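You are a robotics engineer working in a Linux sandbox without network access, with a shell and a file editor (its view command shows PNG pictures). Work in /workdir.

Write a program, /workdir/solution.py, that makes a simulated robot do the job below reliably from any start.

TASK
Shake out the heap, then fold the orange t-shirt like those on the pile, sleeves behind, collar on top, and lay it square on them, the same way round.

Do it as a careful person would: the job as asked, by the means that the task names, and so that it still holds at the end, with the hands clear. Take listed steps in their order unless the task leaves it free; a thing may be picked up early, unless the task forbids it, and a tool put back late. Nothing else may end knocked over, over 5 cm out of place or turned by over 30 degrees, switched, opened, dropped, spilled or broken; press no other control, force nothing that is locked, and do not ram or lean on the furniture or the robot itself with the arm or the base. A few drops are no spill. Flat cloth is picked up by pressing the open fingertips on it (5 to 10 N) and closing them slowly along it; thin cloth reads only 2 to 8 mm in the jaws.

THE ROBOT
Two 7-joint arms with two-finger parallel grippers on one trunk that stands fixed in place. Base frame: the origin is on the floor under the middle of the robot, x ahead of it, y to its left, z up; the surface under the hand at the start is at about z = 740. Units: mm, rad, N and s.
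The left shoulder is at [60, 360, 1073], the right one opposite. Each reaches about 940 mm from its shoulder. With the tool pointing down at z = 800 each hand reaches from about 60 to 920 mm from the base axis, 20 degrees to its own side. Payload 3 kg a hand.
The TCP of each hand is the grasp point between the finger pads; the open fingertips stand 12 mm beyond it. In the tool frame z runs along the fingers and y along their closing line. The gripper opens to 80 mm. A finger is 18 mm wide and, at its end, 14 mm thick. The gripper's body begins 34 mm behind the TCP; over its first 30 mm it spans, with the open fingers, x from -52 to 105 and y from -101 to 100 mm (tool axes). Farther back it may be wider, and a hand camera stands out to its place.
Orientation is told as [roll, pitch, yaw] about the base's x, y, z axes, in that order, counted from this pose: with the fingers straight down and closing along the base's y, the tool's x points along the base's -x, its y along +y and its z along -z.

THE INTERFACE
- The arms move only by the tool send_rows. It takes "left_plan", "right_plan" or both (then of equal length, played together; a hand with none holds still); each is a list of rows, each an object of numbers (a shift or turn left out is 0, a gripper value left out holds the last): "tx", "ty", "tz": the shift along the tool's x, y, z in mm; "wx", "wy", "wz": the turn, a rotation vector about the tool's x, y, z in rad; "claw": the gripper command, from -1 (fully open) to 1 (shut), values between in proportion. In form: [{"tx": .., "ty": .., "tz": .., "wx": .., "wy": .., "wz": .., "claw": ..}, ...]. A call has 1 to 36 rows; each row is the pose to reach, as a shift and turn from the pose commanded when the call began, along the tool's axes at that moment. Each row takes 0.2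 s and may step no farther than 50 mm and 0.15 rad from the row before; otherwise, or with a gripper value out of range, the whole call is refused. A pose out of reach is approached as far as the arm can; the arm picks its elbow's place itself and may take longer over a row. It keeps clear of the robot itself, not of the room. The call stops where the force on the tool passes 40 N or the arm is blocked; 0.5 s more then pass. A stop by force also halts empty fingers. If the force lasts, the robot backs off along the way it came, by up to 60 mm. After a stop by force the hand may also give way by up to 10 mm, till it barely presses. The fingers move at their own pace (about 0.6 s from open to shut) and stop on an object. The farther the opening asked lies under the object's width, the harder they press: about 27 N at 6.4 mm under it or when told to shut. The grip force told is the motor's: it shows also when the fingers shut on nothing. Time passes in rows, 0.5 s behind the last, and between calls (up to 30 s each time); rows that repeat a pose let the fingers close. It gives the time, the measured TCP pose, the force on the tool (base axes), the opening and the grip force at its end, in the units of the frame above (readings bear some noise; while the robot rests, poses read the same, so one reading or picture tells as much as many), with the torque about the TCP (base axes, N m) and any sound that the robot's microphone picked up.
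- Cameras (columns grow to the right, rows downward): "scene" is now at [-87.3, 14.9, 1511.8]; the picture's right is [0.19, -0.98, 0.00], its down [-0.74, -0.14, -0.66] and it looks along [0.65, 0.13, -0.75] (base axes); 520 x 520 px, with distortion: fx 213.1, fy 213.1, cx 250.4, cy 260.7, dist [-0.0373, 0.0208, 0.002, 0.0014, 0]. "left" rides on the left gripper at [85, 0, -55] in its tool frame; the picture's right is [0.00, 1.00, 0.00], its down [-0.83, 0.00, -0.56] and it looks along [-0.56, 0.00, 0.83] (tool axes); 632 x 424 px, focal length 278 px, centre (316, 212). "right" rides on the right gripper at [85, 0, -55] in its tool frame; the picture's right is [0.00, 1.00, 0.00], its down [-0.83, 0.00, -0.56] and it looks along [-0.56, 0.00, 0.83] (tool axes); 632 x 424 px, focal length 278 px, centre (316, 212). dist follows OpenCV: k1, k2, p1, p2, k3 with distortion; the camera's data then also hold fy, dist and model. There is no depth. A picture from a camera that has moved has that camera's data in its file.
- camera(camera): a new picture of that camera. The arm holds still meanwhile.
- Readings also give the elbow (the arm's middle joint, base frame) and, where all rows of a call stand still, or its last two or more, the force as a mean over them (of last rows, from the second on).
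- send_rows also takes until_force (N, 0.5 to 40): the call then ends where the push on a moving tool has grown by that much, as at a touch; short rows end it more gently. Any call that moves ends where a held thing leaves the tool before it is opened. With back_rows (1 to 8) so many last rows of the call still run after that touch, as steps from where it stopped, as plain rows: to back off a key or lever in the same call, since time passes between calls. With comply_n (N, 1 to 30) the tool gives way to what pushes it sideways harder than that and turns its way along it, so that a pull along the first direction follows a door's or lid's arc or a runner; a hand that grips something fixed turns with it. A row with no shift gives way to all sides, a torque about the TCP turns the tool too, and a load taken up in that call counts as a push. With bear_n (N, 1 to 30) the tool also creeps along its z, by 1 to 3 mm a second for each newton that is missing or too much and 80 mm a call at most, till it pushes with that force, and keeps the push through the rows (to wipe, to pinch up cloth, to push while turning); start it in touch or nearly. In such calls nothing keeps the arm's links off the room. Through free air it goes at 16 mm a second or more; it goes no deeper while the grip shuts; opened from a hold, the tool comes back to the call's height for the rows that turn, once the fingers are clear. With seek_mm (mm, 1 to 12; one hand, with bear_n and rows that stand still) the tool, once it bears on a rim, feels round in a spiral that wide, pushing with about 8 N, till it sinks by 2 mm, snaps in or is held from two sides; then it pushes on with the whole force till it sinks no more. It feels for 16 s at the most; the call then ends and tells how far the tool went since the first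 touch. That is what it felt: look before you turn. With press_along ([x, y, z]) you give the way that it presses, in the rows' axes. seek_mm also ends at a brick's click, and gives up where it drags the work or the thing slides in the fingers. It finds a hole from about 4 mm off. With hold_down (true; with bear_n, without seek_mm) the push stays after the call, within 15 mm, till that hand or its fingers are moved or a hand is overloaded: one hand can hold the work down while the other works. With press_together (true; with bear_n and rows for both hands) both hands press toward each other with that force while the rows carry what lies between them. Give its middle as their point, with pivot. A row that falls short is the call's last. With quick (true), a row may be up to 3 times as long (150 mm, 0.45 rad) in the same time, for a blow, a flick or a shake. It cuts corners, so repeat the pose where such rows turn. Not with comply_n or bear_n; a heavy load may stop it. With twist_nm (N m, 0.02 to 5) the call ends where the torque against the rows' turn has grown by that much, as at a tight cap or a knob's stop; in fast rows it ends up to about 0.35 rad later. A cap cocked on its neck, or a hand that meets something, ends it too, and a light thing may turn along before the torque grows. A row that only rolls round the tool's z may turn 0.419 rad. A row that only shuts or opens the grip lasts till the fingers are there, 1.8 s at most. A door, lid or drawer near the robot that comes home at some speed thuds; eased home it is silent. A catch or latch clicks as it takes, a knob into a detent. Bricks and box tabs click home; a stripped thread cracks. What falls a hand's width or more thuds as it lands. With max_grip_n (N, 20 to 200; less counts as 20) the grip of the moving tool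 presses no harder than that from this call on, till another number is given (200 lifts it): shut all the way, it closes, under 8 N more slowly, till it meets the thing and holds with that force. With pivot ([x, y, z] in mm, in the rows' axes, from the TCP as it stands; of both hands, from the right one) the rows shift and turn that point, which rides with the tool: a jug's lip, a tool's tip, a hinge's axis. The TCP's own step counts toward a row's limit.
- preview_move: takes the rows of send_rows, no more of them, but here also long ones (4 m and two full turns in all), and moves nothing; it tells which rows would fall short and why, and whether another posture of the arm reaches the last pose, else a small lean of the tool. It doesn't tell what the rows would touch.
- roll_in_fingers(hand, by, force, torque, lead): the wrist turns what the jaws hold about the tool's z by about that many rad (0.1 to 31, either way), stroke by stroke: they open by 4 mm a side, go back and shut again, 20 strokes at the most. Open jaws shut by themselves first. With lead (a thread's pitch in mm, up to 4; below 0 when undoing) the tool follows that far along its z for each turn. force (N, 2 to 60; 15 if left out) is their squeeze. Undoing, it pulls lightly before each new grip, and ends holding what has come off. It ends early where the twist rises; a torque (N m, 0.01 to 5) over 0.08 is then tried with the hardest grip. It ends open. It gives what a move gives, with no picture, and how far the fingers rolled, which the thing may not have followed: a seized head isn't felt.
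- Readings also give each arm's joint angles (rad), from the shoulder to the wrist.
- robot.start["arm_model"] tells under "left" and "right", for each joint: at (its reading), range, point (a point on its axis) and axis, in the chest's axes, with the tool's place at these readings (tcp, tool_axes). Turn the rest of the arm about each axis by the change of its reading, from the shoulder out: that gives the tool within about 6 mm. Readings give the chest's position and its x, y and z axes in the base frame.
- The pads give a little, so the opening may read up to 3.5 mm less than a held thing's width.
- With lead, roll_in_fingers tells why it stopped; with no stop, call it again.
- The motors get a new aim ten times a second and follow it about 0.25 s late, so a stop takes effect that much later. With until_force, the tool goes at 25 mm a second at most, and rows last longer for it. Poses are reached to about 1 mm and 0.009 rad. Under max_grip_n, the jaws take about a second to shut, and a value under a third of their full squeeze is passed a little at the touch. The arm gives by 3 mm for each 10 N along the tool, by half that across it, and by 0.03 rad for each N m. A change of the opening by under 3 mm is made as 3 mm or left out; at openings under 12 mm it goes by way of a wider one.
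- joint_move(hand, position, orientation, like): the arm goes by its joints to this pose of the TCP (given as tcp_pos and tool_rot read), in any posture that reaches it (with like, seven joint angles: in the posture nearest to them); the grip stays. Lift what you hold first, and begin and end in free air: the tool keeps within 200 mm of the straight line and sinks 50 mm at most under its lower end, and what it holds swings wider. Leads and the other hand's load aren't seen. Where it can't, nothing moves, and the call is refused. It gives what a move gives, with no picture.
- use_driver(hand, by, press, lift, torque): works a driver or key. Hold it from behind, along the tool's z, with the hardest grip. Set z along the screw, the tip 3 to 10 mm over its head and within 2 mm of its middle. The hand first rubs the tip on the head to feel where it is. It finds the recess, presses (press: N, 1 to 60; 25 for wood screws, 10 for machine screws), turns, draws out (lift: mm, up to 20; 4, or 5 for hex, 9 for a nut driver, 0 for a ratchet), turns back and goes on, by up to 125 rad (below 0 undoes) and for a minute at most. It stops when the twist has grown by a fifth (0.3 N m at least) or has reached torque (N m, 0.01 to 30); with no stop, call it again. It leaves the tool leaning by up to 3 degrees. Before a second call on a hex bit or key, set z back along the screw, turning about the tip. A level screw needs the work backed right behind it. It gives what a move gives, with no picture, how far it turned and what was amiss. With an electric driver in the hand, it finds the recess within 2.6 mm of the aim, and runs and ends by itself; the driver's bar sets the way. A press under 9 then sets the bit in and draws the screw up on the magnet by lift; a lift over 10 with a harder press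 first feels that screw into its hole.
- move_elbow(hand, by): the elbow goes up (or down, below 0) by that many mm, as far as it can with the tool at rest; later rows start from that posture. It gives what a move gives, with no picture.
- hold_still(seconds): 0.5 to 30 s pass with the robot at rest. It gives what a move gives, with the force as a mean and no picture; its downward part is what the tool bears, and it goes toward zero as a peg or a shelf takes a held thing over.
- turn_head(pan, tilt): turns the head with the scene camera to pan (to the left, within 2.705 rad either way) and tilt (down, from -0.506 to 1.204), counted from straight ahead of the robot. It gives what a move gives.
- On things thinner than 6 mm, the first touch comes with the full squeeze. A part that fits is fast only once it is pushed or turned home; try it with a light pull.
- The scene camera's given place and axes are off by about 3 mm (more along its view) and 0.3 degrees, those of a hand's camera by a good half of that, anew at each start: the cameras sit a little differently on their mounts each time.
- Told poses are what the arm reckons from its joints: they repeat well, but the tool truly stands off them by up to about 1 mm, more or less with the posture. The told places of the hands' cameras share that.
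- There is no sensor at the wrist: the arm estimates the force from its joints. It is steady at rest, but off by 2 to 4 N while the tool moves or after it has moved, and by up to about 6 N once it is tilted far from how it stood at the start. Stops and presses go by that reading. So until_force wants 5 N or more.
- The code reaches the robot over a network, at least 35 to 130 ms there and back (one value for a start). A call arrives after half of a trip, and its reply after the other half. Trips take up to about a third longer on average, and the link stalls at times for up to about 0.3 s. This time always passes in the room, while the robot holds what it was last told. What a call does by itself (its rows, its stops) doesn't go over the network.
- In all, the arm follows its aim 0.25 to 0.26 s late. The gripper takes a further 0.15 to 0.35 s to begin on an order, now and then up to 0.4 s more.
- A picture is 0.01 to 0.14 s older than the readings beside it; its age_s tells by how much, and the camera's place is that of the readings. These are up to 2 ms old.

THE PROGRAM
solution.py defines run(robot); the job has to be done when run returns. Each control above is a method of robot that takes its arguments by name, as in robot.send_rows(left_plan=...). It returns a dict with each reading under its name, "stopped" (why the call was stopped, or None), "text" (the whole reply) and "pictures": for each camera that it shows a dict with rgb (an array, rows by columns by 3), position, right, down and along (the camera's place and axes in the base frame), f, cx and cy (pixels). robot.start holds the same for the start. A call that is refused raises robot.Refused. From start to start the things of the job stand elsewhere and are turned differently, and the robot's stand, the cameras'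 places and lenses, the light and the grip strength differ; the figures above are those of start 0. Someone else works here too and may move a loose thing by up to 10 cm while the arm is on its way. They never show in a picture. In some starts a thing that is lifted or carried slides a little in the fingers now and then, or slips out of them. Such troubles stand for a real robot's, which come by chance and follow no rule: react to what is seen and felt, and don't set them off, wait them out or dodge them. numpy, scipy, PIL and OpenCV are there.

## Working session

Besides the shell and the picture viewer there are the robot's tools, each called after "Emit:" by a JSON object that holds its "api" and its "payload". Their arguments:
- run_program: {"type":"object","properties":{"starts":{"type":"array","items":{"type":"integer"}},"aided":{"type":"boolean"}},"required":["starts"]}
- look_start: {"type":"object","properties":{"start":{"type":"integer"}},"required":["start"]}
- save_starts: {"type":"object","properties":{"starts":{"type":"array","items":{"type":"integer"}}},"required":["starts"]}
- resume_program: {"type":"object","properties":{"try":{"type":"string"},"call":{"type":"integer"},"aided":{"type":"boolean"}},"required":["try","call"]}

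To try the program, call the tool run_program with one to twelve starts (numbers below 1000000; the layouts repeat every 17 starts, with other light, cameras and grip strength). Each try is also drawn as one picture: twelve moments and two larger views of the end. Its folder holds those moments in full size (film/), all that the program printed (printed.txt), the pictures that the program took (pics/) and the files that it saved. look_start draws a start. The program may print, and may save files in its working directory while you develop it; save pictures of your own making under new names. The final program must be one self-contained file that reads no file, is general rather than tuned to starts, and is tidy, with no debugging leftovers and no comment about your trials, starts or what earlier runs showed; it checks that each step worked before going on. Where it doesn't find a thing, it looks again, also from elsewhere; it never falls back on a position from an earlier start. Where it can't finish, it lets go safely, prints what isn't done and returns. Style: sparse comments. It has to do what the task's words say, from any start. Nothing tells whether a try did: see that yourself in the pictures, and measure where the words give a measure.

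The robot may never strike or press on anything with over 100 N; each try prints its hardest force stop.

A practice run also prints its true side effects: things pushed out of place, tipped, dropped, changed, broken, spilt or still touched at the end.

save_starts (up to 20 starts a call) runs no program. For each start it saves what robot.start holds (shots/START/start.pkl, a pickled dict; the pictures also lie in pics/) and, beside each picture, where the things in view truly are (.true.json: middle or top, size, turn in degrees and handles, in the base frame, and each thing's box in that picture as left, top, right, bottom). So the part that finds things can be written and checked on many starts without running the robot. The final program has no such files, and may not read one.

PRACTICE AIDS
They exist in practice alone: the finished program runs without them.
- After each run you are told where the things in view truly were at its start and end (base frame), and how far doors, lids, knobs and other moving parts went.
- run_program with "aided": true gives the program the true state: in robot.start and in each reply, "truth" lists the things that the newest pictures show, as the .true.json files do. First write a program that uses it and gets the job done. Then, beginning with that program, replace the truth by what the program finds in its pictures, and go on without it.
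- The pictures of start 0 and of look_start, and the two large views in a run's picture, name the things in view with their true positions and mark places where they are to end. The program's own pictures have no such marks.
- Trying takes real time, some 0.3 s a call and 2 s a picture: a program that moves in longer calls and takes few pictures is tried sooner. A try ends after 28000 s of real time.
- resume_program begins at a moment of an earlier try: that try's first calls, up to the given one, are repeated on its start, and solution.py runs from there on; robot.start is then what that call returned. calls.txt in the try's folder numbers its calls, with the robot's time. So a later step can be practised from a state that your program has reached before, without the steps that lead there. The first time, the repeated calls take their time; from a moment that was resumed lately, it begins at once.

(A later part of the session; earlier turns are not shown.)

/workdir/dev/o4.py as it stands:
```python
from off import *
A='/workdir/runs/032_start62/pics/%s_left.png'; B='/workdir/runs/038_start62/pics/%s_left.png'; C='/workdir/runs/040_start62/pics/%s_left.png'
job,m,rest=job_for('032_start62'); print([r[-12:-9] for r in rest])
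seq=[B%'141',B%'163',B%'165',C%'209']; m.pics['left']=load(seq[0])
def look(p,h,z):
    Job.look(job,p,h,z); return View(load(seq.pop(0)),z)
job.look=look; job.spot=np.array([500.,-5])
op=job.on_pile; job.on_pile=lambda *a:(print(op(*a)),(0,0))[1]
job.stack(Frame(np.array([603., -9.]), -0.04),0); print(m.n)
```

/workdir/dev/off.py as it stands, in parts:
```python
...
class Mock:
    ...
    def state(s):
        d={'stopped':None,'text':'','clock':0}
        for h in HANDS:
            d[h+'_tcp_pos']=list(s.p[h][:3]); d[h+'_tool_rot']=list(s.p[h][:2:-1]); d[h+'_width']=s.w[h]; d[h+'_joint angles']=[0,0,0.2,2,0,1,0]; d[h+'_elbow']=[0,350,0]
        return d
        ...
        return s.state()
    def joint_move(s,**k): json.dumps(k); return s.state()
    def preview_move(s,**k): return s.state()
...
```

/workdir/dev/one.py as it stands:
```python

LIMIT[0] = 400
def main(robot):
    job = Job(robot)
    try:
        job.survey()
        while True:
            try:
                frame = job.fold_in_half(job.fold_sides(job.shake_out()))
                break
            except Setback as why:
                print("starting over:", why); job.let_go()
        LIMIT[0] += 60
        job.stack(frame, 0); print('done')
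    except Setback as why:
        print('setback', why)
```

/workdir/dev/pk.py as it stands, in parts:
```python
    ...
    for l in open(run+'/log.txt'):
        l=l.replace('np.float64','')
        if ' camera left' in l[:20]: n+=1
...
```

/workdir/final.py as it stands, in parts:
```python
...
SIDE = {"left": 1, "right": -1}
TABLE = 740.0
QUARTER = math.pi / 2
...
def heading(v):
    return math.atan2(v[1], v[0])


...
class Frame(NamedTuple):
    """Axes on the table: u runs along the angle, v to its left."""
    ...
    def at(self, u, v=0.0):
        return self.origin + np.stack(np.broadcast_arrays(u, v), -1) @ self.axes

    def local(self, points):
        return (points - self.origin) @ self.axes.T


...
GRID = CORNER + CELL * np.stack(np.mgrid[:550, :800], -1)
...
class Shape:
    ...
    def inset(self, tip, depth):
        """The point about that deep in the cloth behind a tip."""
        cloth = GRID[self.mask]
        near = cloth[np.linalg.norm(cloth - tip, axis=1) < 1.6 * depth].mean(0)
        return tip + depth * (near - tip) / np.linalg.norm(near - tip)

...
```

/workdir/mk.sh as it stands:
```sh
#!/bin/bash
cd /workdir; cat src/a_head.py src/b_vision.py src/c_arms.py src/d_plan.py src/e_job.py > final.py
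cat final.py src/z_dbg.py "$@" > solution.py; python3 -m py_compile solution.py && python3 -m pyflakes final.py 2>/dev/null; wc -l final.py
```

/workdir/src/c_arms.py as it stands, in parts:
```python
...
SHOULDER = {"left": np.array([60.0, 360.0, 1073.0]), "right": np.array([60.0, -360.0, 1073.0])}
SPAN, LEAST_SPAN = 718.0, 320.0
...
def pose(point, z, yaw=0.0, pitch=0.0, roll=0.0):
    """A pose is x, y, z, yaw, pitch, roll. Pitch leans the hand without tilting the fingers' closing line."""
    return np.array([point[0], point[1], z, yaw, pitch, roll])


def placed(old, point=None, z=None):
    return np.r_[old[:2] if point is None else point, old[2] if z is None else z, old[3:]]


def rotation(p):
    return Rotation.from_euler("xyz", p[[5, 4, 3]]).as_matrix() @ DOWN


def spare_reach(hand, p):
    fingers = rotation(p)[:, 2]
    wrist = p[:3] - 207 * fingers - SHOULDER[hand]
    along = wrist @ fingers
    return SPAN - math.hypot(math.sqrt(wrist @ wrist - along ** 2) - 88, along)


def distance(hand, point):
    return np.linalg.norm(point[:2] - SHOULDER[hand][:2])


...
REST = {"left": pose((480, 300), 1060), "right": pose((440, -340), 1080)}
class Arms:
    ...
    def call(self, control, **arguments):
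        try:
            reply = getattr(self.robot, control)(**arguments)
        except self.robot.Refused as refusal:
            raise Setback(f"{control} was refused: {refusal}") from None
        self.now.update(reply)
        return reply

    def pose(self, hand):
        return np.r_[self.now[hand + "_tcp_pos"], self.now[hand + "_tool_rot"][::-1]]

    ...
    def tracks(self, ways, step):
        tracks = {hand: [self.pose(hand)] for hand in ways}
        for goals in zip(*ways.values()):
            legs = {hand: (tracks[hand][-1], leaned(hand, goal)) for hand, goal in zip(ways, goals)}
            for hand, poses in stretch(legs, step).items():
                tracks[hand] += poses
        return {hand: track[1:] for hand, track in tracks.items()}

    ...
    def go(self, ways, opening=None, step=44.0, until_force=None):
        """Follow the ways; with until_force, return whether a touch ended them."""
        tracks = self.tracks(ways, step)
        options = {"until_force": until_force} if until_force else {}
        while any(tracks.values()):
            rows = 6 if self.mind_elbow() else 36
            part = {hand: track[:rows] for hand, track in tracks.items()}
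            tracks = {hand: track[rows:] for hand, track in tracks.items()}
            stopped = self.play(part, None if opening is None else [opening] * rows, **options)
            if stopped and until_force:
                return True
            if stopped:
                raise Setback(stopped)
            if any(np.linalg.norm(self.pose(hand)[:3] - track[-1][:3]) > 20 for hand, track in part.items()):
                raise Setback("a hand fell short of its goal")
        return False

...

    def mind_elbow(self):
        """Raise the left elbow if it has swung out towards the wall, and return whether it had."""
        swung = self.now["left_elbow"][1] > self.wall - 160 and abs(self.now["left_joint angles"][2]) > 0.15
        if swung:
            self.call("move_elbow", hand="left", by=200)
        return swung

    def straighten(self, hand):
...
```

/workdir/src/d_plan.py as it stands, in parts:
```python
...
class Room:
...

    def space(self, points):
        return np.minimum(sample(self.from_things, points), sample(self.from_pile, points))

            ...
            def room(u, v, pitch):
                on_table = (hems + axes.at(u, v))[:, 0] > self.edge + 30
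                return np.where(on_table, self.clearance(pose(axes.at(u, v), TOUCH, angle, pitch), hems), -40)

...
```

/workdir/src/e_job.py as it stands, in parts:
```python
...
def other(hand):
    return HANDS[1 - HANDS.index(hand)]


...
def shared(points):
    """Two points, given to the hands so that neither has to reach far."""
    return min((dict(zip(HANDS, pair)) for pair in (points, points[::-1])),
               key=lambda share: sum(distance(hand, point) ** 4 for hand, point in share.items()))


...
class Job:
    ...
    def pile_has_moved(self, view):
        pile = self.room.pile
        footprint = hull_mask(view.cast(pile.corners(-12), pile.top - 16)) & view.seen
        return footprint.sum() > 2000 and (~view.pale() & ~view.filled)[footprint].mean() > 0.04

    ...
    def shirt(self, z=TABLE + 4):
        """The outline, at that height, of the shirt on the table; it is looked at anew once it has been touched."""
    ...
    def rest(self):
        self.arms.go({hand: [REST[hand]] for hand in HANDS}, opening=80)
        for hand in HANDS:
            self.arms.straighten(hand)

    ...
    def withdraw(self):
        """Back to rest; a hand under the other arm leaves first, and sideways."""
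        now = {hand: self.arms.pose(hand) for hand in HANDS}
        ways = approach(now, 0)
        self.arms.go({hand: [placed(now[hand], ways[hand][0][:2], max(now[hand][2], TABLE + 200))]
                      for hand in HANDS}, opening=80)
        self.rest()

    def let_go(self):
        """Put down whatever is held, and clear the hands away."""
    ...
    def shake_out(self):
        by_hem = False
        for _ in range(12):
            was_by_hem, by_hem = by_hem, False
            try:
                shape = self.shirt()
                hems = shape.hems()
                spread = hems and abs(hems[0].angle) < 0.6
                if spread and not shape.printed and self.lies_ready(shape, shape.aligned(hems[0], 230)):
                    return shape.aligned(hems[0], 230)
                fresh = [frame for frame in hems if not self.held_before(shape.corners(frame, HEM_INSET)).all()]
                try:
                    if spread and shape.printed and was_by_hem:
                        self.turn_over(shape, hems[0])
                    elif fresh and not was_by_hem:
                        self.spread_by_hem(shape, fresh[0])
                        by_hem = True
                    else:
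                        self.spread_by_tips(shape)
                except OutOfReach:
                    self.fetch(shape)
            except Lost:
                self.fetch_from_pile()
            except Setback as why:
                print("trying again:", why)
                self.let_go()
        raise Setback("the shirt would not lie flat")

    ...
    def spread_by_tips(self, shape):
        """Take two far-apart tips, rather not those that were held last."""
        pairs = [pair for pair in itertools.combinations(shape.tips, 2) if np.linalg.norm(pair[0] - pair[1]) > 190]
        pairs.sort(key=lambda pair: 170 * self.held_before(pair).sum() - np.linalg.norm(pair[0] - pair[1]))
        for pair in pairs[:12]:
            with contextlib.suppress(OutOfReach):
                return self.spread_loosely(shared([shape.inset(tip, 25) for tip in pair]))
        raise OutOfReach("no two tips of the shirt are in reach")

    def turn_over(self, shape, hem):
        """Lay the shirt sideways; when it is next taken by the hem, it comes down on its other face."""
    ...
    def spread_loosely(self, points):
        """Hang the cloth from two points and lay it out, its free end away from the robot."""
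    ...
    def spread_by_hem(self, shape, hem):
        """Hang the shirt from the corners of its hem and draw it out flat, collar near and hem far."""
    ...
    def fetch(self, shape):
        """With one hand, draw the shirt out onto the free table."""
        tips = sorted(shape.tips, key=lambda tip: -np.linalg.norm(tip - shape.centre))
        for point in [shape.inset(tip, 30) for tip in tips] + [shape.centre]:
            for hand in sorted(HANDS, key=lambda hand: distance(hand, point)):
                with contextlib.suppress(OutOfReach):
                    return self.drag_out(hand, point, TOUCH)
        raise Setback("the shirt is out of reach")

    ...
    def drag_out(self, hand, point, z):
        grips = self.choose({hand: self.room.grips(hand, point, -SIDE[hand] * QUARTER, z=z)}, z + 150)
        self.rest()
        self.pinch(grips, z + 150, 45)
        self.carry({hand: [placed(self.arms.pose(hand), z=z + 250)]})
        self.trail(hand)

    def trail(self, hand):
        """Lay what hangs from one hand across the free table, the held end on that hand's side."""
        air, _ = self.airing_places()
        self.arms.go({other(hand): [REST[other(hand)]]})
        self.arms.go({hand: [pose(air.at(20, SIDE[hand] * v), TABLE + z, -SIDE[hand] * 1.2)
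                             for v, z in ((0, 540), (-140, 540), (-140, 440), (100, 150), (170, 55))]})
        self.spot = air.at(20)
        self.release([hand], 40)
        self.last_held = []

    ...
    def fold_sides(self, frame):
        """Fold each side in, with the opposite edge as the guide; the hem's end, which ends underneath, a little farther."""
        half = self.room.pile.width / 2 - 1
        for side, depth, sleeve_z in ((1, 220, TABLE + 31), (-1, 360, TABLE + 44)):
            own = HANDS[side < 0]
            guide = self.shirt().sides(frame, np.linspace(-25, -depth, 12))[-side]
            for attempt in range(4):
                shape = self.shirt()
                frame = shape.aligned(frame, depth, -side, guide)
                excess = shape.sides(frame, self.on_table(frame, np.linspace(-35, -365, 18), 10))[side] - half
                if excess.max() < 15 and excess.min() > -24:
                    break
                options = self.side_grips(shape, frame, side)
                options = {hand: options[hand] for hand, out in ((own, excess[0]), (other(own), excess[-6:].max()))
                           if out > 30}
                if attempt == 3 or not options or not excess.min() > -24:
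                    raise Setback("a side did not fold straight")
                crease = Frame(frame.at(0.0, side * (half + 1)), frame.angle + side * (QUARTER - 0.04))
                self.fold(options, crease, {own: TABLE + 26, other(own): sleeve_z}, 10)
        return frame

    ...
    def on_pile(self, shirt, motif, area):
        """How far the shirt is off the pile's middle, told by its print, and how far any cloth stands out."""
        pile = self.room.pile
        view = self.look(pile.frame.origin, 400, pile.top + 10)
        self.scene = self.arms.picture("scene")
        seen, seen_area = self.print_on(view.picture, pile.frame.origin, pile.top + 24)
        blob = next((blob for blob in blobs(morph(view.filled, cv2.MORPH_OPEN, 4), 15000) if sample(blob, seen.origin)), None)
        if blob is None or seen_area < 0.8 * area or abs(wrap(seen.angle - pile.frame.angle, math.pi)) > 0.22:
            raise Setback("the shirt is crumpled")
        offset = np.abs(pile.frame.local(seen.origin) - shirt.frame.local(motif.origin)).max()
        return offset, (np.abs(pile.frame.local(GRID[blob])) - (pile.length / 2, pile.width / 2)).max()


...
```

```bash
cd /workdir; grep -H "== on_pile\|== folded\|== measure_pile\|== print_on" runs/041_*/log.txt | sed -e 's/np.float64//g' -e 's/runs.041_start//' -e 's/.log.txt//' | cut -c1-330; python3 dev/pk.py v/pk41.png 6 runs/041_start{170,172,173,175,179,181}
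```

```text
170:== measure_pile (([548, 416], -0.387), [187, 226, 783, -37])
170:== folded (([492, 15], (3.096)), [193, 227])
170:== measure_pile (([548, 416], -0.386), [186, 224, 783, -37])
170:== folded (([513, 84], (-0.326)), [191, 226])
170:== print_on (([500, 79], 2.752), 1258)
170:== print_on (([548, 425], 2.736), 1080)
170:== on_pile ('offset, overhang', [18, 24], 'pile', [[548, 419, 771], [541, 412, 750]], 'true', [[[73, 99, 783], [62, -94, 788], [17, -70, 802], [39, 88, 801], [115, -9, 781], [-1, 9, 793], 826.0]])
172:== measure_pile (([713, 285], 0.003), [186, 226, 784, -36])
172:== folded (([506, -9], (3.14)), [192, 226])
172:== measure_pile (([714, 285], 0.014), [185, 225, 784, -37])
172:== folded (([705, -41], (-0.089)), [189, 221])
172:== print_on (([695, -48], 3.045), 1346)
172:== print_on (([701, 277], 3.115), 1098)
172:== on_pile ('offset, overhang', [4, 31], 'pile', [[716, 291, 771], [715, 275, 750]], 'true', [[[71, 68, 783], [33, -113, 744], [19, -121, 773], [29, 60, 801], [107, -11, 783], [-7, -11, 792], 818.0]])
173:== measure_pile (([644, 294], -0.351), [185, 226, 783, -36])
173:== folded (([487, -72], (3.13)), [189, 226])
173:== measure_pile (([645, 293], -0.368), [185, 224, 783, -37])
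173:== folded (([535, -11], (-0.353)), [186, 240])
173:== print_on (([521, -13], 2.826), 1298)
173:== print_on (([635, 298], 2.821), 1081)
173:== on_pile ('offset, overhang', [8, 16], 'pile', [[648, 300, 771], [639, 288, 750]], 'true', [[[55, 82, 784], [54, -77, 788], [17, -81, 792], [34, 90, 798], [114, -2, 783], [-11, 2, 793], 817.0]])
174:== measure_pile (([783, 362], 0.234), [186, 227, 787, -35])
175:== measure_pile (([577, 599], 0.367), [185, 226, 782, -36])
175:== folded (([428, 156], (-3.14)), [198, 226])
175:== measure_pile (([578, 599], 0.37), [185, 225, 782, -37])
175:== folded (([696, 67], (0.152)), [191, 217])
175:== print_on (([684, 63], -2.972), 1330)
175:== print_on (([570, 597], -2.688), 1137)
175:== on_pile ('offset, overhang', [4, 13], 'pile', [[575, 610, 771], [582, 593, 750]], 'true', [[[81, 71, 786], [83, -63, 784], [35, -67, 794], [33, 51, 798], [111, -1, 783], [0, -2, 793], 818.0]])
176:== measure_pile (([663, 429], -0.023), [186, 224, 783, -36])
178:== measure_pile (([732, 333], 0.264), [184, 225, 783, -37])
179:== measure_pile (([804, 463], 0.099), [187, 228, 781, -35])
179:== folded (([523, 48], (-3.138)), [189, 228])
179:== measure_pile (([804, 463], 0.096), [187, 229, 781, -35])
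179:== folded (([745, -27], (0.144)), [189, 224])
179:== print_on (([741, -31], -3.065), 1237)
179:== print_on (([796, 466], -3.102), 1164)
179:== on_pile ('offset, overhang', [7, 19], 'pile', [[806, 476, 771], [809, 458, 750]], 'true', [[[57, 68, 786], [50, -32, 793], [31, -87, 784], [46, 93, 797], [110, -13, 784], [-11, 6, 794], 823.0]])
181:== measure_pile (([613, 398], 0.201), [185, 226, 781, -36])
181:== folded (([478, -4], (-3.071)), [195, 219])
181:== measure_pile (([613, 397], 0.2), [185, 225, 781, -37])
181:== folded (([666, 82], (0.173)), [193, 221])
181:== print_on (([651, 75], -2.941), 1236)
181:== print_on (([599, 402], -2.922), 1147)
181:== on_pile ('offset, overhang', [11, 19], 'pile', [[613, 408, 771], [616, 396, 750]], 'true', [[[78, 74, 785], [55, -58, 795], [8, -79, 796], [-2, 65, 793], [110, -2, 783], [-7, 7, 793], 816.0]])
183:== measure_pile (([559, 270], 0.331), [185, 226, 782, -36])
185:== measure_pile (([803, 327], -0.297), [186, 229, 780, -36])
186:== measure_pile (([651, 346], -0.566), [186, 224, 781, -36])
```

View /workdir/v/pk41.png

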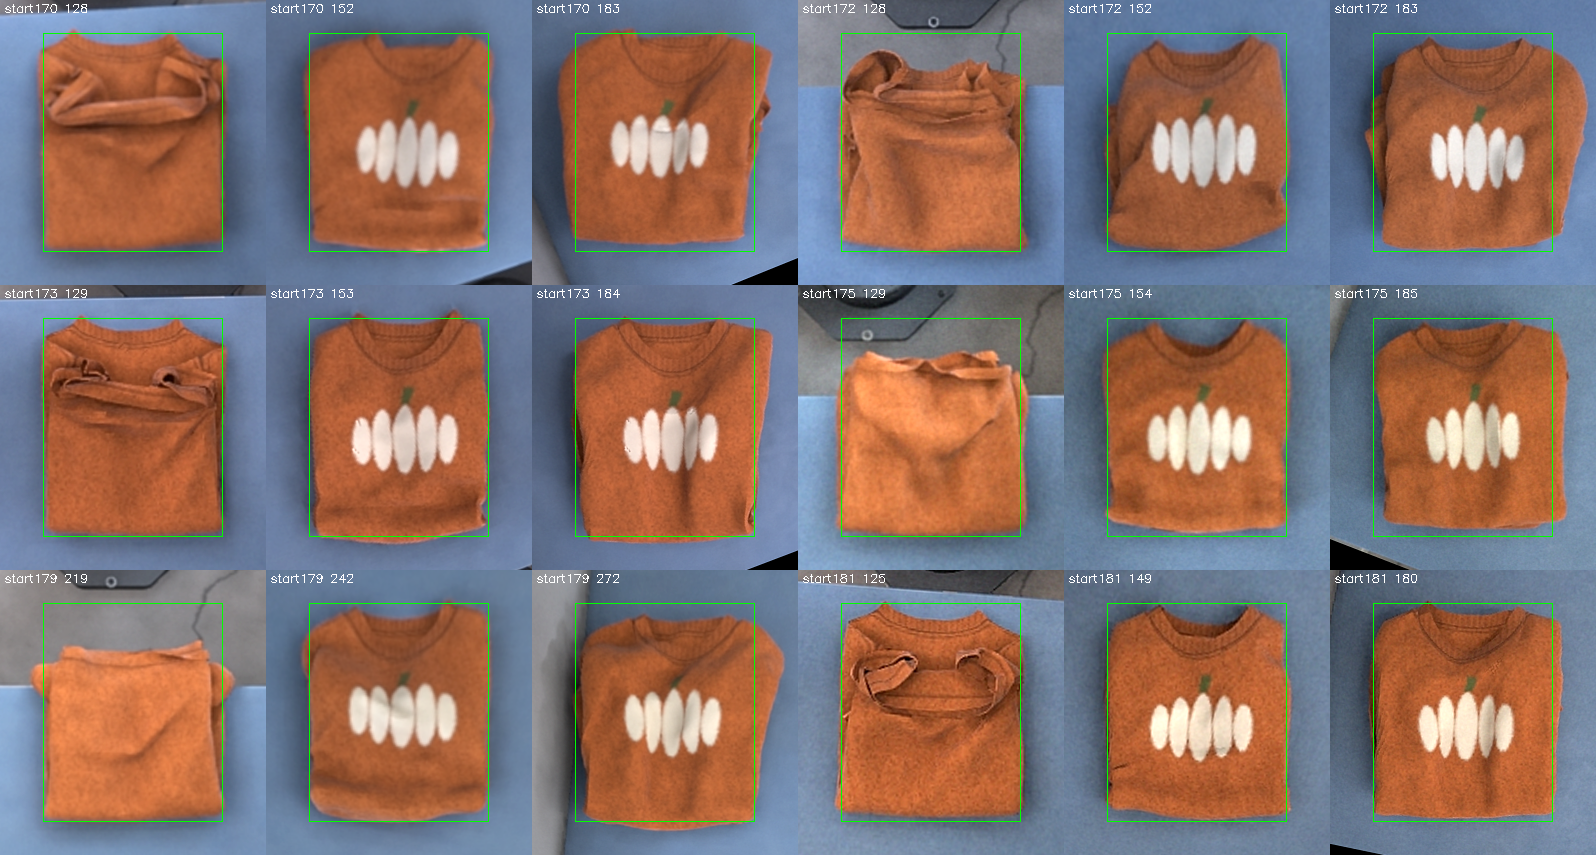

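```bash
cd /workdir; cp -r src src_041; python3 - <<'E'
import re
def sub(f,a,b):
    s=open(f).read(); assert s.count(a)==1,(f,a,s.count(a)); open(f,'w').write(s.replace(a,b))
J='src/e_job.py'; A='src/c_arms.py'
sub(J,'''        """Fold each side in, with the opposite edge as the guide; the hem's end, which ends underneath, a little farther."""
        half = self.room.pile.width / 2 - 1
        for side, depth, sleeve_z in ((1, 220, TABLE + 31), (-1, 360, TABLE + 44)):
''','''        """Fold each side in, with the opposite edge as the guide; the right shoulder, which will trail, a little farther."""
        half = self.room.pile.width / 2 - 1
        for side, depth, sleeve_z, taper in ((1, 220, TABLE + 31, 0.0), (-1, 360, TABLE + 44, 0.015)):
''')
sub(J,"crease = Frame(frame.at(0.0, side * (half + 1)), frame.angle + side * (QUARTER - 0.04))",
      "crease = Frame(frame.at(0.0, side * (half + 5)), frame.angle + side * (QUARTER + taper))")
sub(A,'''            rows = 6 if self.mind_elbow() else 36
''','''            rows = 6 if self.mind_elbow(tracks.get("left", [])) else 36
''')
sub(A,'''    def mind_elbow(self):
        """Raise the left elbow if it has swung out towards the wall, and return whether it had."""
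        swung = self.now["left_elbow"][1] > self.wall - 160 and abs(self.now["left_joint angles"][2]) > 0.15
        if swung:
            self.call("move_elbow", hand="left", by=200)
        return swung
''','''    def mind_elbow(self, track):
        """Raise the left elbow if it has swung out and the track could take it to the wall; return whether so."""
        here, elbow = self.pose("left"), np.array(self.now["left_elbow"])
        swing = Frame(SHOULDER["left"][:2], heading(wrist("left", here))).local(elbow[:2])[1]
        bends = any(distance("left", p) < distance("left", here) - 100 for p in track)
        swung = swing > 35 and (bends or elbow[1] > self.wall - 160)
        if swung:
            self.call("move_elbow", hand="left", by=200)
        return swung
''')
sub(A,'''def spare_reach(hand, p):
    fingers = rotation(p)[:, 2]
    wrist = p[:3] - 207 * fingers - SHOULDER[hand]
    along = wrist @ fingers
    return SPAN - math.hypot(math.sqrt(wrist @ wrist - along ** 2) - 88, along)
''','''def wrist(hand, p):
    """The wrist's place, counted from the shoulder."""
    return p[:3] - 207 * rotation(p)[:, 2] - SHOULDER[hand]


def spare_reach(hand, p):
    arm = wrist(hand, p)
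    along = arm @ rotation(p)[:, 2]
    return SPAN - math.hypot(math.sqrt(arm @ arm - along ** 2) - 88, along)
''')
sub(J,'''        self.arms.go({other(hand): [REST[other(hand)]]})
''','''        aside = min(air.origin[1] - SIDE[hand] * 400, self.arms.wall - 130)
        self.arms.go({other(hand): [placed(REST[other(hand)], (400, aside))]})
''')
sub(J,'''        tips = sorted(shape.tips, key=lambda tip: -np.linalg.norm(tip - shape.centre))
''','''        self.rest()
        tips = sorted(shape.tips, key=lambda tip: -np.linalg.norm(tip - shape.centre))
''')
sub(J,'''        pile = self.room.pile
        self.drag_out("left"''','''        self.rest()
        pile = self.room.pile
        self.drag_out("left"''')
sub(J,'''z=z)}, z + 150)
        self.rest()
''','''z=z)}, z + 150)
''')
sub(J,'''                return self.spread_loosely(shared([shape.inset(tip, 25) for tip in pair]))
''','''                return self.spread_loosely(shared([self.room.off_edge(shape.inset(tip, 25)) for tip in pair]))
''')
sub(J,"for point in [shape.inset(tip, 30) for tip in tips] + [shape.centre]:","for point in [self.room.off_edge(shape.inset(tip, 30)) for tip in tips] + [shape.centre]:")
sub('src/d_plan.py','''    def space(self, points):''','''    def off_edge(self, point):
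        return np.array([max(point[0], self.edge + 22), point[1]])

    def space(self, points):''')
sub(J,'''        by_hem = False
        for _ in range(12):
            was_by_hem, by_hem = by_hem, False
            try:
                shape = self.shirt()
                hems = shape.hems()
''','''        done = None
        for _ in range(12):
            after_hem, done = done == self.spread_by_hem, None
            try:
                shape = self.shirt()
                hems = [hem for hem in shape.hems() if hem.origin[0] > self.room.edge + 30]
''')
sub(J,'''                try:
                    if spread and shape.printed and was_by_hem:
                        self.turn_over(shape, hems[0])
                    elif fresh and not was_by_hem:
                        self.spread_by_hem(shape, fresh[0])
                        by_hem = True
                    else:
                        self.spread_by_tips(shape)
                except OutOfReach:
                    self.fetch(shape)
''','''                steps = [(self.spread_by_tips,), (self.fetch,)]
                if after_hem and spread and shape.printed:
                    steps.insert(0, (self.turn_over, hems[0]))
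                elif fresh and not after_hem:
                    steps.insert(0, (self.spread_by_hem, fresh[0]))
                for step, *arguments in steps:
                    with contextlib.suppress(OutOfReach):
                        step(shape, *arguments)
                        done = step
                        break
''')
sub(J,'''        offset = np.abs(pile.frame.local(seen.origin) - shirt.frame.local(motif.origin)).max()
        return offset, (np.abs(pile.frame.local(GRID[blob])) - (pile.length / 2, pile.width / 2)).max()
''','''        top_shirt = Frame(pile.frame.at(0.0, 5), pile.frame.angle)  # it is drawn along a little
        offset = np.abs(top_shirt.local(seen.origin) - shirt.frame.local(motif.origin)).max()
        return offset, (np.abs(top_shirt.local(GRID[blob])) - (pile.length / 2, pile.width / 2)).max()
''')
E
./mk.sh dev/one.py; grep -h "move_elbow\|joint_move" runs/041_*/log.txt | wc -l; for r in 174 178 183 186; do W=200 dev/sum.sh runs/041_start$r | grep -v "== aligned\|== choose\|camera\|motif" | head -50; done
```

```text
1241 final.py
94
>> survey
== measure_pile (([783,362],0.234),[186,227,787,-35])
>> shake_out
== hems (0,[])
>> spread_by_tips
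== hems (9,[([771,38],(0.0)),([770,34],(-0.035)),([771,31],(-0.07))])
== lies_ready False
>> spread_by_hem
== hems (7,[([840,-2],(-0.035)),([841,1],(0.0)),([841,3],(0.035))])
== lies_ready True
>> fold_sides
PRINT starting over: a side did not fold straight
>> let_go
>> shake_out
== hems (0,[])
>> spread_by_tips
>> fetch
   preview {'r': [1.3,-0.3]} right hand would fall short: row 1,2,3 (row 1: the arm would meet the other arm; short by 85.0 mm and 0.244 rad; another posture of the arm reaches the last pose)
   preview {'r': [1.04,-0.3]} right hand would fall short: row 1,2,3 (row 1: the arm would meet the other arm; short by 85.0 mm and 0.192 rad; another posture of the arm reaches the last pose)
   preview {'r': [1.3,-0.42]} right hand would fall short: row 1,2,3 (row 1: the arm would meet the other arm; short by 47.0 mm and 0.14 rad; another posture of the arm reaches the last pose)
   preview {'r': [1.04,-0.42]} right hand would fall short: row 1,3 (row 1: the arm would meet the other arm; short by 48.0 mm and 0.105 rad; another posture of the arm reaches the last pose)
   preview {'r': [0.77,-0.3]} right hand would fall short: row 1,2,3 (row 1: the arm would meet the other arm; short by 85.0 mm and 0.157 rad; another posture of the arm reaches the last pose)
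   preview {'r': [0.77,-0.42]} right hand would fall short: row 1,3 (row 1: the arm would meet the other arm; short by 49.0 mm and 0.087 rad; another posture of the arm reaches the last pose)
   preview {'r': [0.5,-0.3]} right hand would fall short: row 1,2,3 (row 1: the arm would meet the other arm; short by 85.0 mm and 0.105 rad; another posture of the arm reaches the last pose)
   preview {'r': [0.5,-0.15]} right hand would fall short: row 1,2,3 (row 1: the arm would meet the other arm; short by 109.0 mm and 0.122 rad; another posture of the arm reaches the last pose)
   preview {'r': [0.5,-0.42]} right hand would fall short: row 1,3 (row 1: the arm would meet the other arm; short by 85.0 mm and 0.122 rad; another posture of the arm reaches the last pose)
   preview {'r': [0.24,-0.3]} right hand would fall short: row 1,2,3 (row 1: the arm would meet the other arm; short by 152.0 mm and 0.122 rad; another posture of the arm reaches the last pose)
   preview {'r': [0.24,-0.15]} right hand would fall short: row 1,2,3 (row 1: the arm would meet the other arm; short by 109.0 mm and 0.07 rad; another posture of the arm reaches the last pose)
   preview {'r': [2.64,0.3]} right hand would fall short: row 1,2,3 (row 1: the arm would meet the other arm; short by 229.0 mm and 1.257 rad; another posture of the arm reaches the last pose)
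   preview {'r': [2.9,0.3]} right hand would fall short: row 1,2,3 (row 1: the arm would meet the other arm; short by 222.0 mm and 1.344 rad; another posture of the arm reaches the last pose)
   preview {'r': [2.64,0.42]} right hand would fall short: row 1,2,3 (row 1: the arm would meet the other arm; short by 244.0 mm and 1.326 rad; another posture of the arm reaches the last pose)
   preview {'r': [2.9,0.42]} right hand would fall short: row 1,2,3 (row 1: the arm would meet the other arm; short by 235.0 mm and 1.414 rad; another posture of the arm reaches the last pose)
   preview {'r': [0.24,-0.42]} right hand would fall short: row 1,2,3 (row 1: the arm would meet the other arm; short by 148.0 mm and 0.14 rad; another posture of the arm reaches the last pose)
   preview {'r': [-0.03,-0.3]} right hand would fall short: row 1,2,3 (row 1: the arm would meet the other arm; short by 172.0 mm and 0.105 rad; another posture of the arm reaches the last pose)
>> trail
== hems (0,[])
>> spread_by_tips
119  {'bear_n': 7.0,'max_grip_n': 60} t=246.6 l:[634,224,753] y-2.14 p0.00 w19.8 g0 Fz-1 Ey343 q0.2 r:[623,-141,757] y1.54 p0.00 w20.2 g1 Fz3 Ey-275 q0.1 stopped in row 3 (left hand): the force on the
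== hems (0,[])
>> spread_by_tips
141  {'until_force': 5} t=300.9 l:[600,167,1252] y-1.57 p0.00 w3.5 g44 Fz-1 Ey332 q0.4 r:[601,-155,1253] y1.57 p0.00 w3.2 g44 Fz1 Ey-328 q0.3 stopped in row 8 (right hand): the force on the tool chang
== hems (7,[([501,-33],(3.072)),([502,-30],(3.037)),([811,-9],(0.0))])
>> spread_by_hem
== hems (6,[([845,-11],(0.0)),([843,-14],(-0.035)),([845,-7],(0.035))])
== lies_ready False
>> spread_by_tips
177  {'bear_n': 7.0,'max_grip_n': 60} t=388.5 l:[519,128,756] y-1.26 p-0.01 w7.0 g0 Fz0 Ey282 q0.1 r:[630,-214,757] y1.61 p-0.00 w7.4 g1 Fz2 Ey-303 q0.0 stopped in row 5 (right hand): the held thing l
180  {'until_force': 5} t=396.0 l:[600,207,1256] y-1.58 p0.00 w3.8 g43 Fz-2 Ey337 q0.2 r:[600,-197,1255] y1.30 p0.01 w4.5 g42 Fz-1 Ey-334 q0.1 stopped in row 9 (right hand): the force on the tool chan
PRINT dev: time is up
>> survey
== measure_pile (([732,333],0.264),[184,225,783,-37])
>> shake_out
== hems (0,[])
>> spread_by_tips
== hems (9,[([742,29],(-0.035)),([743,31],(0.0)),([744,26],(-0.07))])
== lies_ready False
>> spread_by_hem
== hems (6,[([819,15],(0.0)),([822,12],(-0.035)),([820,18],(0.035))])
== lies_ready True
>> fold_sides
PRINT starting over: a side did not fold straight
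>> let_go
>> shake_out
== hems (0,[])
>> spread_by_tips
   preview {'l': [0.04,0.0],'r': [2.91,0.0]} left hand would fall short: row 2 (row 2: the arm would meet the other arm; short by 8.0 mm and 0.0 rad; another posture of the arm reaches the last pose)
   preview {'l': [0.04,0.0],'r': [2.91,0.15]} left hand would fall short: row 2,4 (row 2: the arm would meet the other arm; short by 31.0 mm and 0.0 rad; another posture of the arm reaches the last po
   preview {'l': [0.04,0.0],'r': [2.65,0.0]} left hand would fall short: row 2 (row 2: the arm would meet the other arm; short by 9.0 mm and 0.0 rad; another posture of the arm reaches the last pose)
   preview {'l': [0.3,0.0],'r': [2.91,0.0]} left hand would fall short: row 2 (row 2: the arm would meet the other arm; short by 8.0 mm and 0.0 rad; another posture of the arm reaches the last pose)
   preview {'l': [-0.23,0.0],'r': [2.91,0.0]} left hand would fall short: row 2 (row 2: the arm would meet the other arm; short by 8.0 mm and 0.0 rad; another posture of the arm reaches the last pose)
84  {'until_force': 5} t=172.2 l:[575,192,1251] y-1.58 p-0.01 w3.1 g29 Fz-0 Ey333 q0.5 r:[573,-170,1252] y1.31 p0.00 w3.8 g29 Fz-0 Ey-335 q0.0 stopped in row 9 (right hand): the force on the tool chan
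== hems (10,[([610,-195],(-1.571)),([607,-196],(-1.606)),([611,-197],(-1.536))])
>> spread_by_hem
   preview {'l': [-0.28,0.0],'r': [2.86,0.0]} left hand would fall short: row 2,4,5 (row 2: the arm would meet the other arm; short by 59.0 mm and 0.0 rad; another posture of the arm reaches the last 
   preview {'l': [-0.28,0.0],'r': [2.59,0.0]} left hand would fall short: row 2,4,5 (row 2: the arm would meet the other arm; short by 59.0 mm and 0.0 rad; another posture of the arm reaches the last 
   preview {'l': [-0.55,0.0],'r': [2.86,0.0]} left hand would fall short: row 2,4,5 (row 2: the arm would meet the other arm; short by 59.0 mm and 0.0 rad; another posture of the arm reaches the last 
100  {'bear_n': 7.0,'max_grip_n': 60} t=208.6 l:[478,-168,756] y-0.28 p-0.00 w5.6 g2 Fz1 Ey157 q0.2 r:[740,-171,756] y2.86 p-0.15 w3.5 g19 Fz1 Ey-283 q0.0 stopped in row 5 (left hand): the held thing 
== hems (9,[([798,19],(0.035)),([798,16],(0.0)),([798,14],(-0.035))])
>> turn_over
124  {'until_force': 5} t=268.4 l:[574,176,1254] y-1.30 p0.00 w6.6 g6 Fz1 Ey330 q0.6 r:[576,-154,1252] y1.58 p-0.00 w4.9 g4 Fz-2 Ey-329 q0.5 stopped in row 8 (left hand): the force on the tool changed
== hems (12,[([599,206],(1.676)),([597,206],(1.71)),([595,206],(1.745))])
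>> spread_by_hem
== hems (5,[([812,14],(0.14)),([813,12],(0.105)),([813,17],(0.175))])
== lies_ready False
>> spread_by_tips
== hems (7,[([781,18],(0.0)),([782,21],(0.035)),([782,15],(-0.035))])
== lies_ready False
>> spread_by_hem
PRINT dev: time is up
>> survey
== measure_pile (([559,270],0.331),[185,226,782,-36])
>> shake_out
== hems (0,[])
>> spread_by_tips
== hems (11,[([668,-43],(0.07)),([668,-41],(0.105)),([670,-46],(0.035))])
== lies_ready False
>> spread_by_hem
== hems (6,[([743,-29],(0.035)),([745,-32],(0.0)),([743,-26],(0.07))])
== lies_ready True
>> fold_sides
PRINT starting over: a side did not fold straight
>> let_go
>> shake_out
== hems (0,[])
>> spread_by_tips
102  {'until_force': 5} t=203.1 l:[459,112,1254] y-1.20 p0.00 w7.5 g8 Fz-1 Ey325 q0.4 r:[499,-273,1252] y1.67 p0.00 w6.7 g5 Fz-0 Ey-354 q0.1 stopped in row 7 (left hand): the force on the tool changed
== hems (2,[([584,-267],(-1.222)),([587,-269],(-1.187))])
>> spread_by_hem
>> fetch
>> trail
124   t=246.4 l:[507,-194,1153] y-1.22 p0.00 w3.2 g34 Fz-0 Ey189 q0.3 r:[440,-340,1077] y-0.01 p0.01 w79.7 g0 Fz-1 Ey-362 q0.0 stopped in row 19 (right hand): the force on the tool passed its limit at
PRINT trying again: stopped in row 19 (right hand): the force on the tool passed its limit at 40 N (the readings are from after the stop)
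>> let_go
>> trail
== hems (0,[])
>> spread_by_tips
== hems (0,[])
>> spread_by_tips
163  {'until_force': 5} t=326.7 l:[476,156,1255] y-1.57 p-0.00 w3.8 g35 Fz-0 Ey350 q0.2 r:[476,-215,1254] y1.57 p0.00 w3.4 g28 Fz-1 Ey-373 q-0.0 stopped in row 11 (left hand): the force on the tool ch
== hems (6,[([534,-243],(-1.466)),([531,-243],(-1.501)),([528,-242],(-1.536))])
>> spread_by_hem
   preview {'l': [-0.46,0.0],'r': [2.95,0.0]} left hand would fall short: row 5,6 (row 5: the arm would meet the other arm; short by 135.0 mm and 0.419 rad; another posture of the arm reaches the last
   preview {'l': [0.61,0.0],'r': [2.95,0.0]} left hand would fall short: row 5,6 (row 5: the arm would meet the other arm; short by 142.0 mm and 0.803 rad; another posture of the arm reaches the last 
   preview {'l': [0.87,0.0],'r': [2.95,0.0]} left hand would fall short: row 5,6 (row 5: the arm would meet the other arm; short by 142.0 mm and 1.03 rad; another posture of the arm reaches the last p
   preview {'l': [-0.46,0.0],'r': [2.68,0.0]} left hand would fall short: row 5,6 (row 5: the arm would meet the other arm; short by 136.0 mm and 0.419 rad; another posture of the arm reaches the last
   preview {'l': [-0.73,0.0],'r': [2.95,0.0]} left hand would fall short: row 5,6 (row 5: the arm would meet the other arm; short by 135.0 mm and 0.209 rad; another posture of the arm reaches the last
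   preview {'l': [0.61,0.0],'r': [2.68,0.0]} left hand would fall short: row 5,6 (row 5: the arm would meet the other arm; short by 139.0 mm and 0.785 rad; another posture of the arm reaches the last 
   preview {'l': [0.61,0.15],'r': [2.95,0.0]} left hand would fall short: row 2 (row 2: the arm would meet the other arm; short by 85.0 mm and 0.0 rad; another posture of the arm reaches the last pose
== hems (11,[([389,-61],(3.107)),([389,-64],(-3.142)),([388,-59],(3.072))])
>> spread_by_tips
   preview {'l': [-2.73,0.3],'r': [0.41,0.0]} left hand would fall short: row 1 (row 1: the arm is stretched; short by 233.0 mm and 2.443 rad; another posture of the arm reaches the last pose)
   preview {'l': [-3.0,0.3],'r': [0.41,0.0]} left hand would fall short: row 1 (row 1: the arm is stretched; short by 234.0 mm and 2.705 rad; another posture of the arm reaches the last pose)
   preview {'l': [-2.73,0.42],'r': [0.41,0.0]} left hand would fall short: row 1,2 (row 1: the arm is stretched; short by 238.0 mm and 2.496 rad; another posture of the arm reaches the last pose)
   preview {'l': [-3.0,0.42],'r': [0.41,0.0]} left hand would fall short: row 1 (row 1: the arm is stretched; short by 239.0 mm and 2.74 rad; another posture of the arm reaches the last pose)
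   preview {'l': [-2.73,0.3],'r': [0.68,0.0]} left hand would fall short: row 1 (row 1: the arm is stretched; short by 233.0 mm and 2.443 rad; another posture of the arm reaches the last pose)
   preview {'l': [-2.73,0.3],'r': [0.14,0.0]} left hand would fall short: row 1 (row 1: the arm is stretched; short by 233.0 mm and 2.443 rad; another posture of the arm reaches the last pose)
   preview {'l': [-3.0,0.3],'r': [0.68,0.0]} left hand would fall short: row 1 (row 1: the arm is stretched; short by 234.0 mm and 2.705 rad; another posture of the arm reaches the last pose)
   preview {'l': [-3.0,0.3],'r': [0.14,0.0]} left hand would fall short: row 1 (row 1: the arm is stretched; short by 234.0 mm and 2.705 rad; another posture of the arm reaches the last pose)
   preview {'l': [-2.73,0.3],'r': [0.41,-0.15]} left hand would fall short: row 1 (row 1: the arm is stretched; short by 233.0 mm and 2.443 rad; another posture of the arm reaches the last pose)
>> survey
== measure_pile (([651,346],-0.566),[186,224,781,-36])
>> shake_out
== hems (0,[])
>> spread_by_tips
== hems (11,[([675,-1],(0.0)),([676,-4],(-0.035)),([676,2],(0.035))])
== lies_ready False
>> spread_by_hem
== hems (6,[([789,2],(0.0)),([788,5],(0.035)),([787,0],(-0.035))])
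== lies_ready True
>> fold_sides
PRINT starting over: a side did not fold straight
>> let_go
>> shake_out
== hems (0,[])
>> spread_by_tips
== hems (3,[([567,-191],(-1.187)),([565,-192],(-1.222)),([564,-193],(-1.257))])
>> spread_by_hem
== hems (7,[([798,-27],(0.0)),([799,-30],(-0.035)),([799,-25],(0.035))])
== lies_ready True
>> fold_sides
PRINT starting over: a side did not fold straight
>> let_go
>> shake_out
== hems (0,[])
>> spread_by_tips
PRINT dev: time is up
```

```bash
cd /workdir/dev; python3 - <<'E'
s=open('off.py').read()
if 'move_elbow' not in s:
    s=s.replace("    def joint_move(s,**k)","    def move_elbow(s,**k): json.dumps(k); return s.state()\n    def joint_move(s,**k)")
    open('off.py','w').write(s)
E
python3 o4.py 2>&1 | tail -5
```

```text
['014', '036', '060', '080', '099', '119', '121', '134', '139', '147', '149', '152', '154', '156', '175', '177', '197', '218', '238']
(np.float64(3.135280050723247), np.float64(17.637476860418857))
41
```

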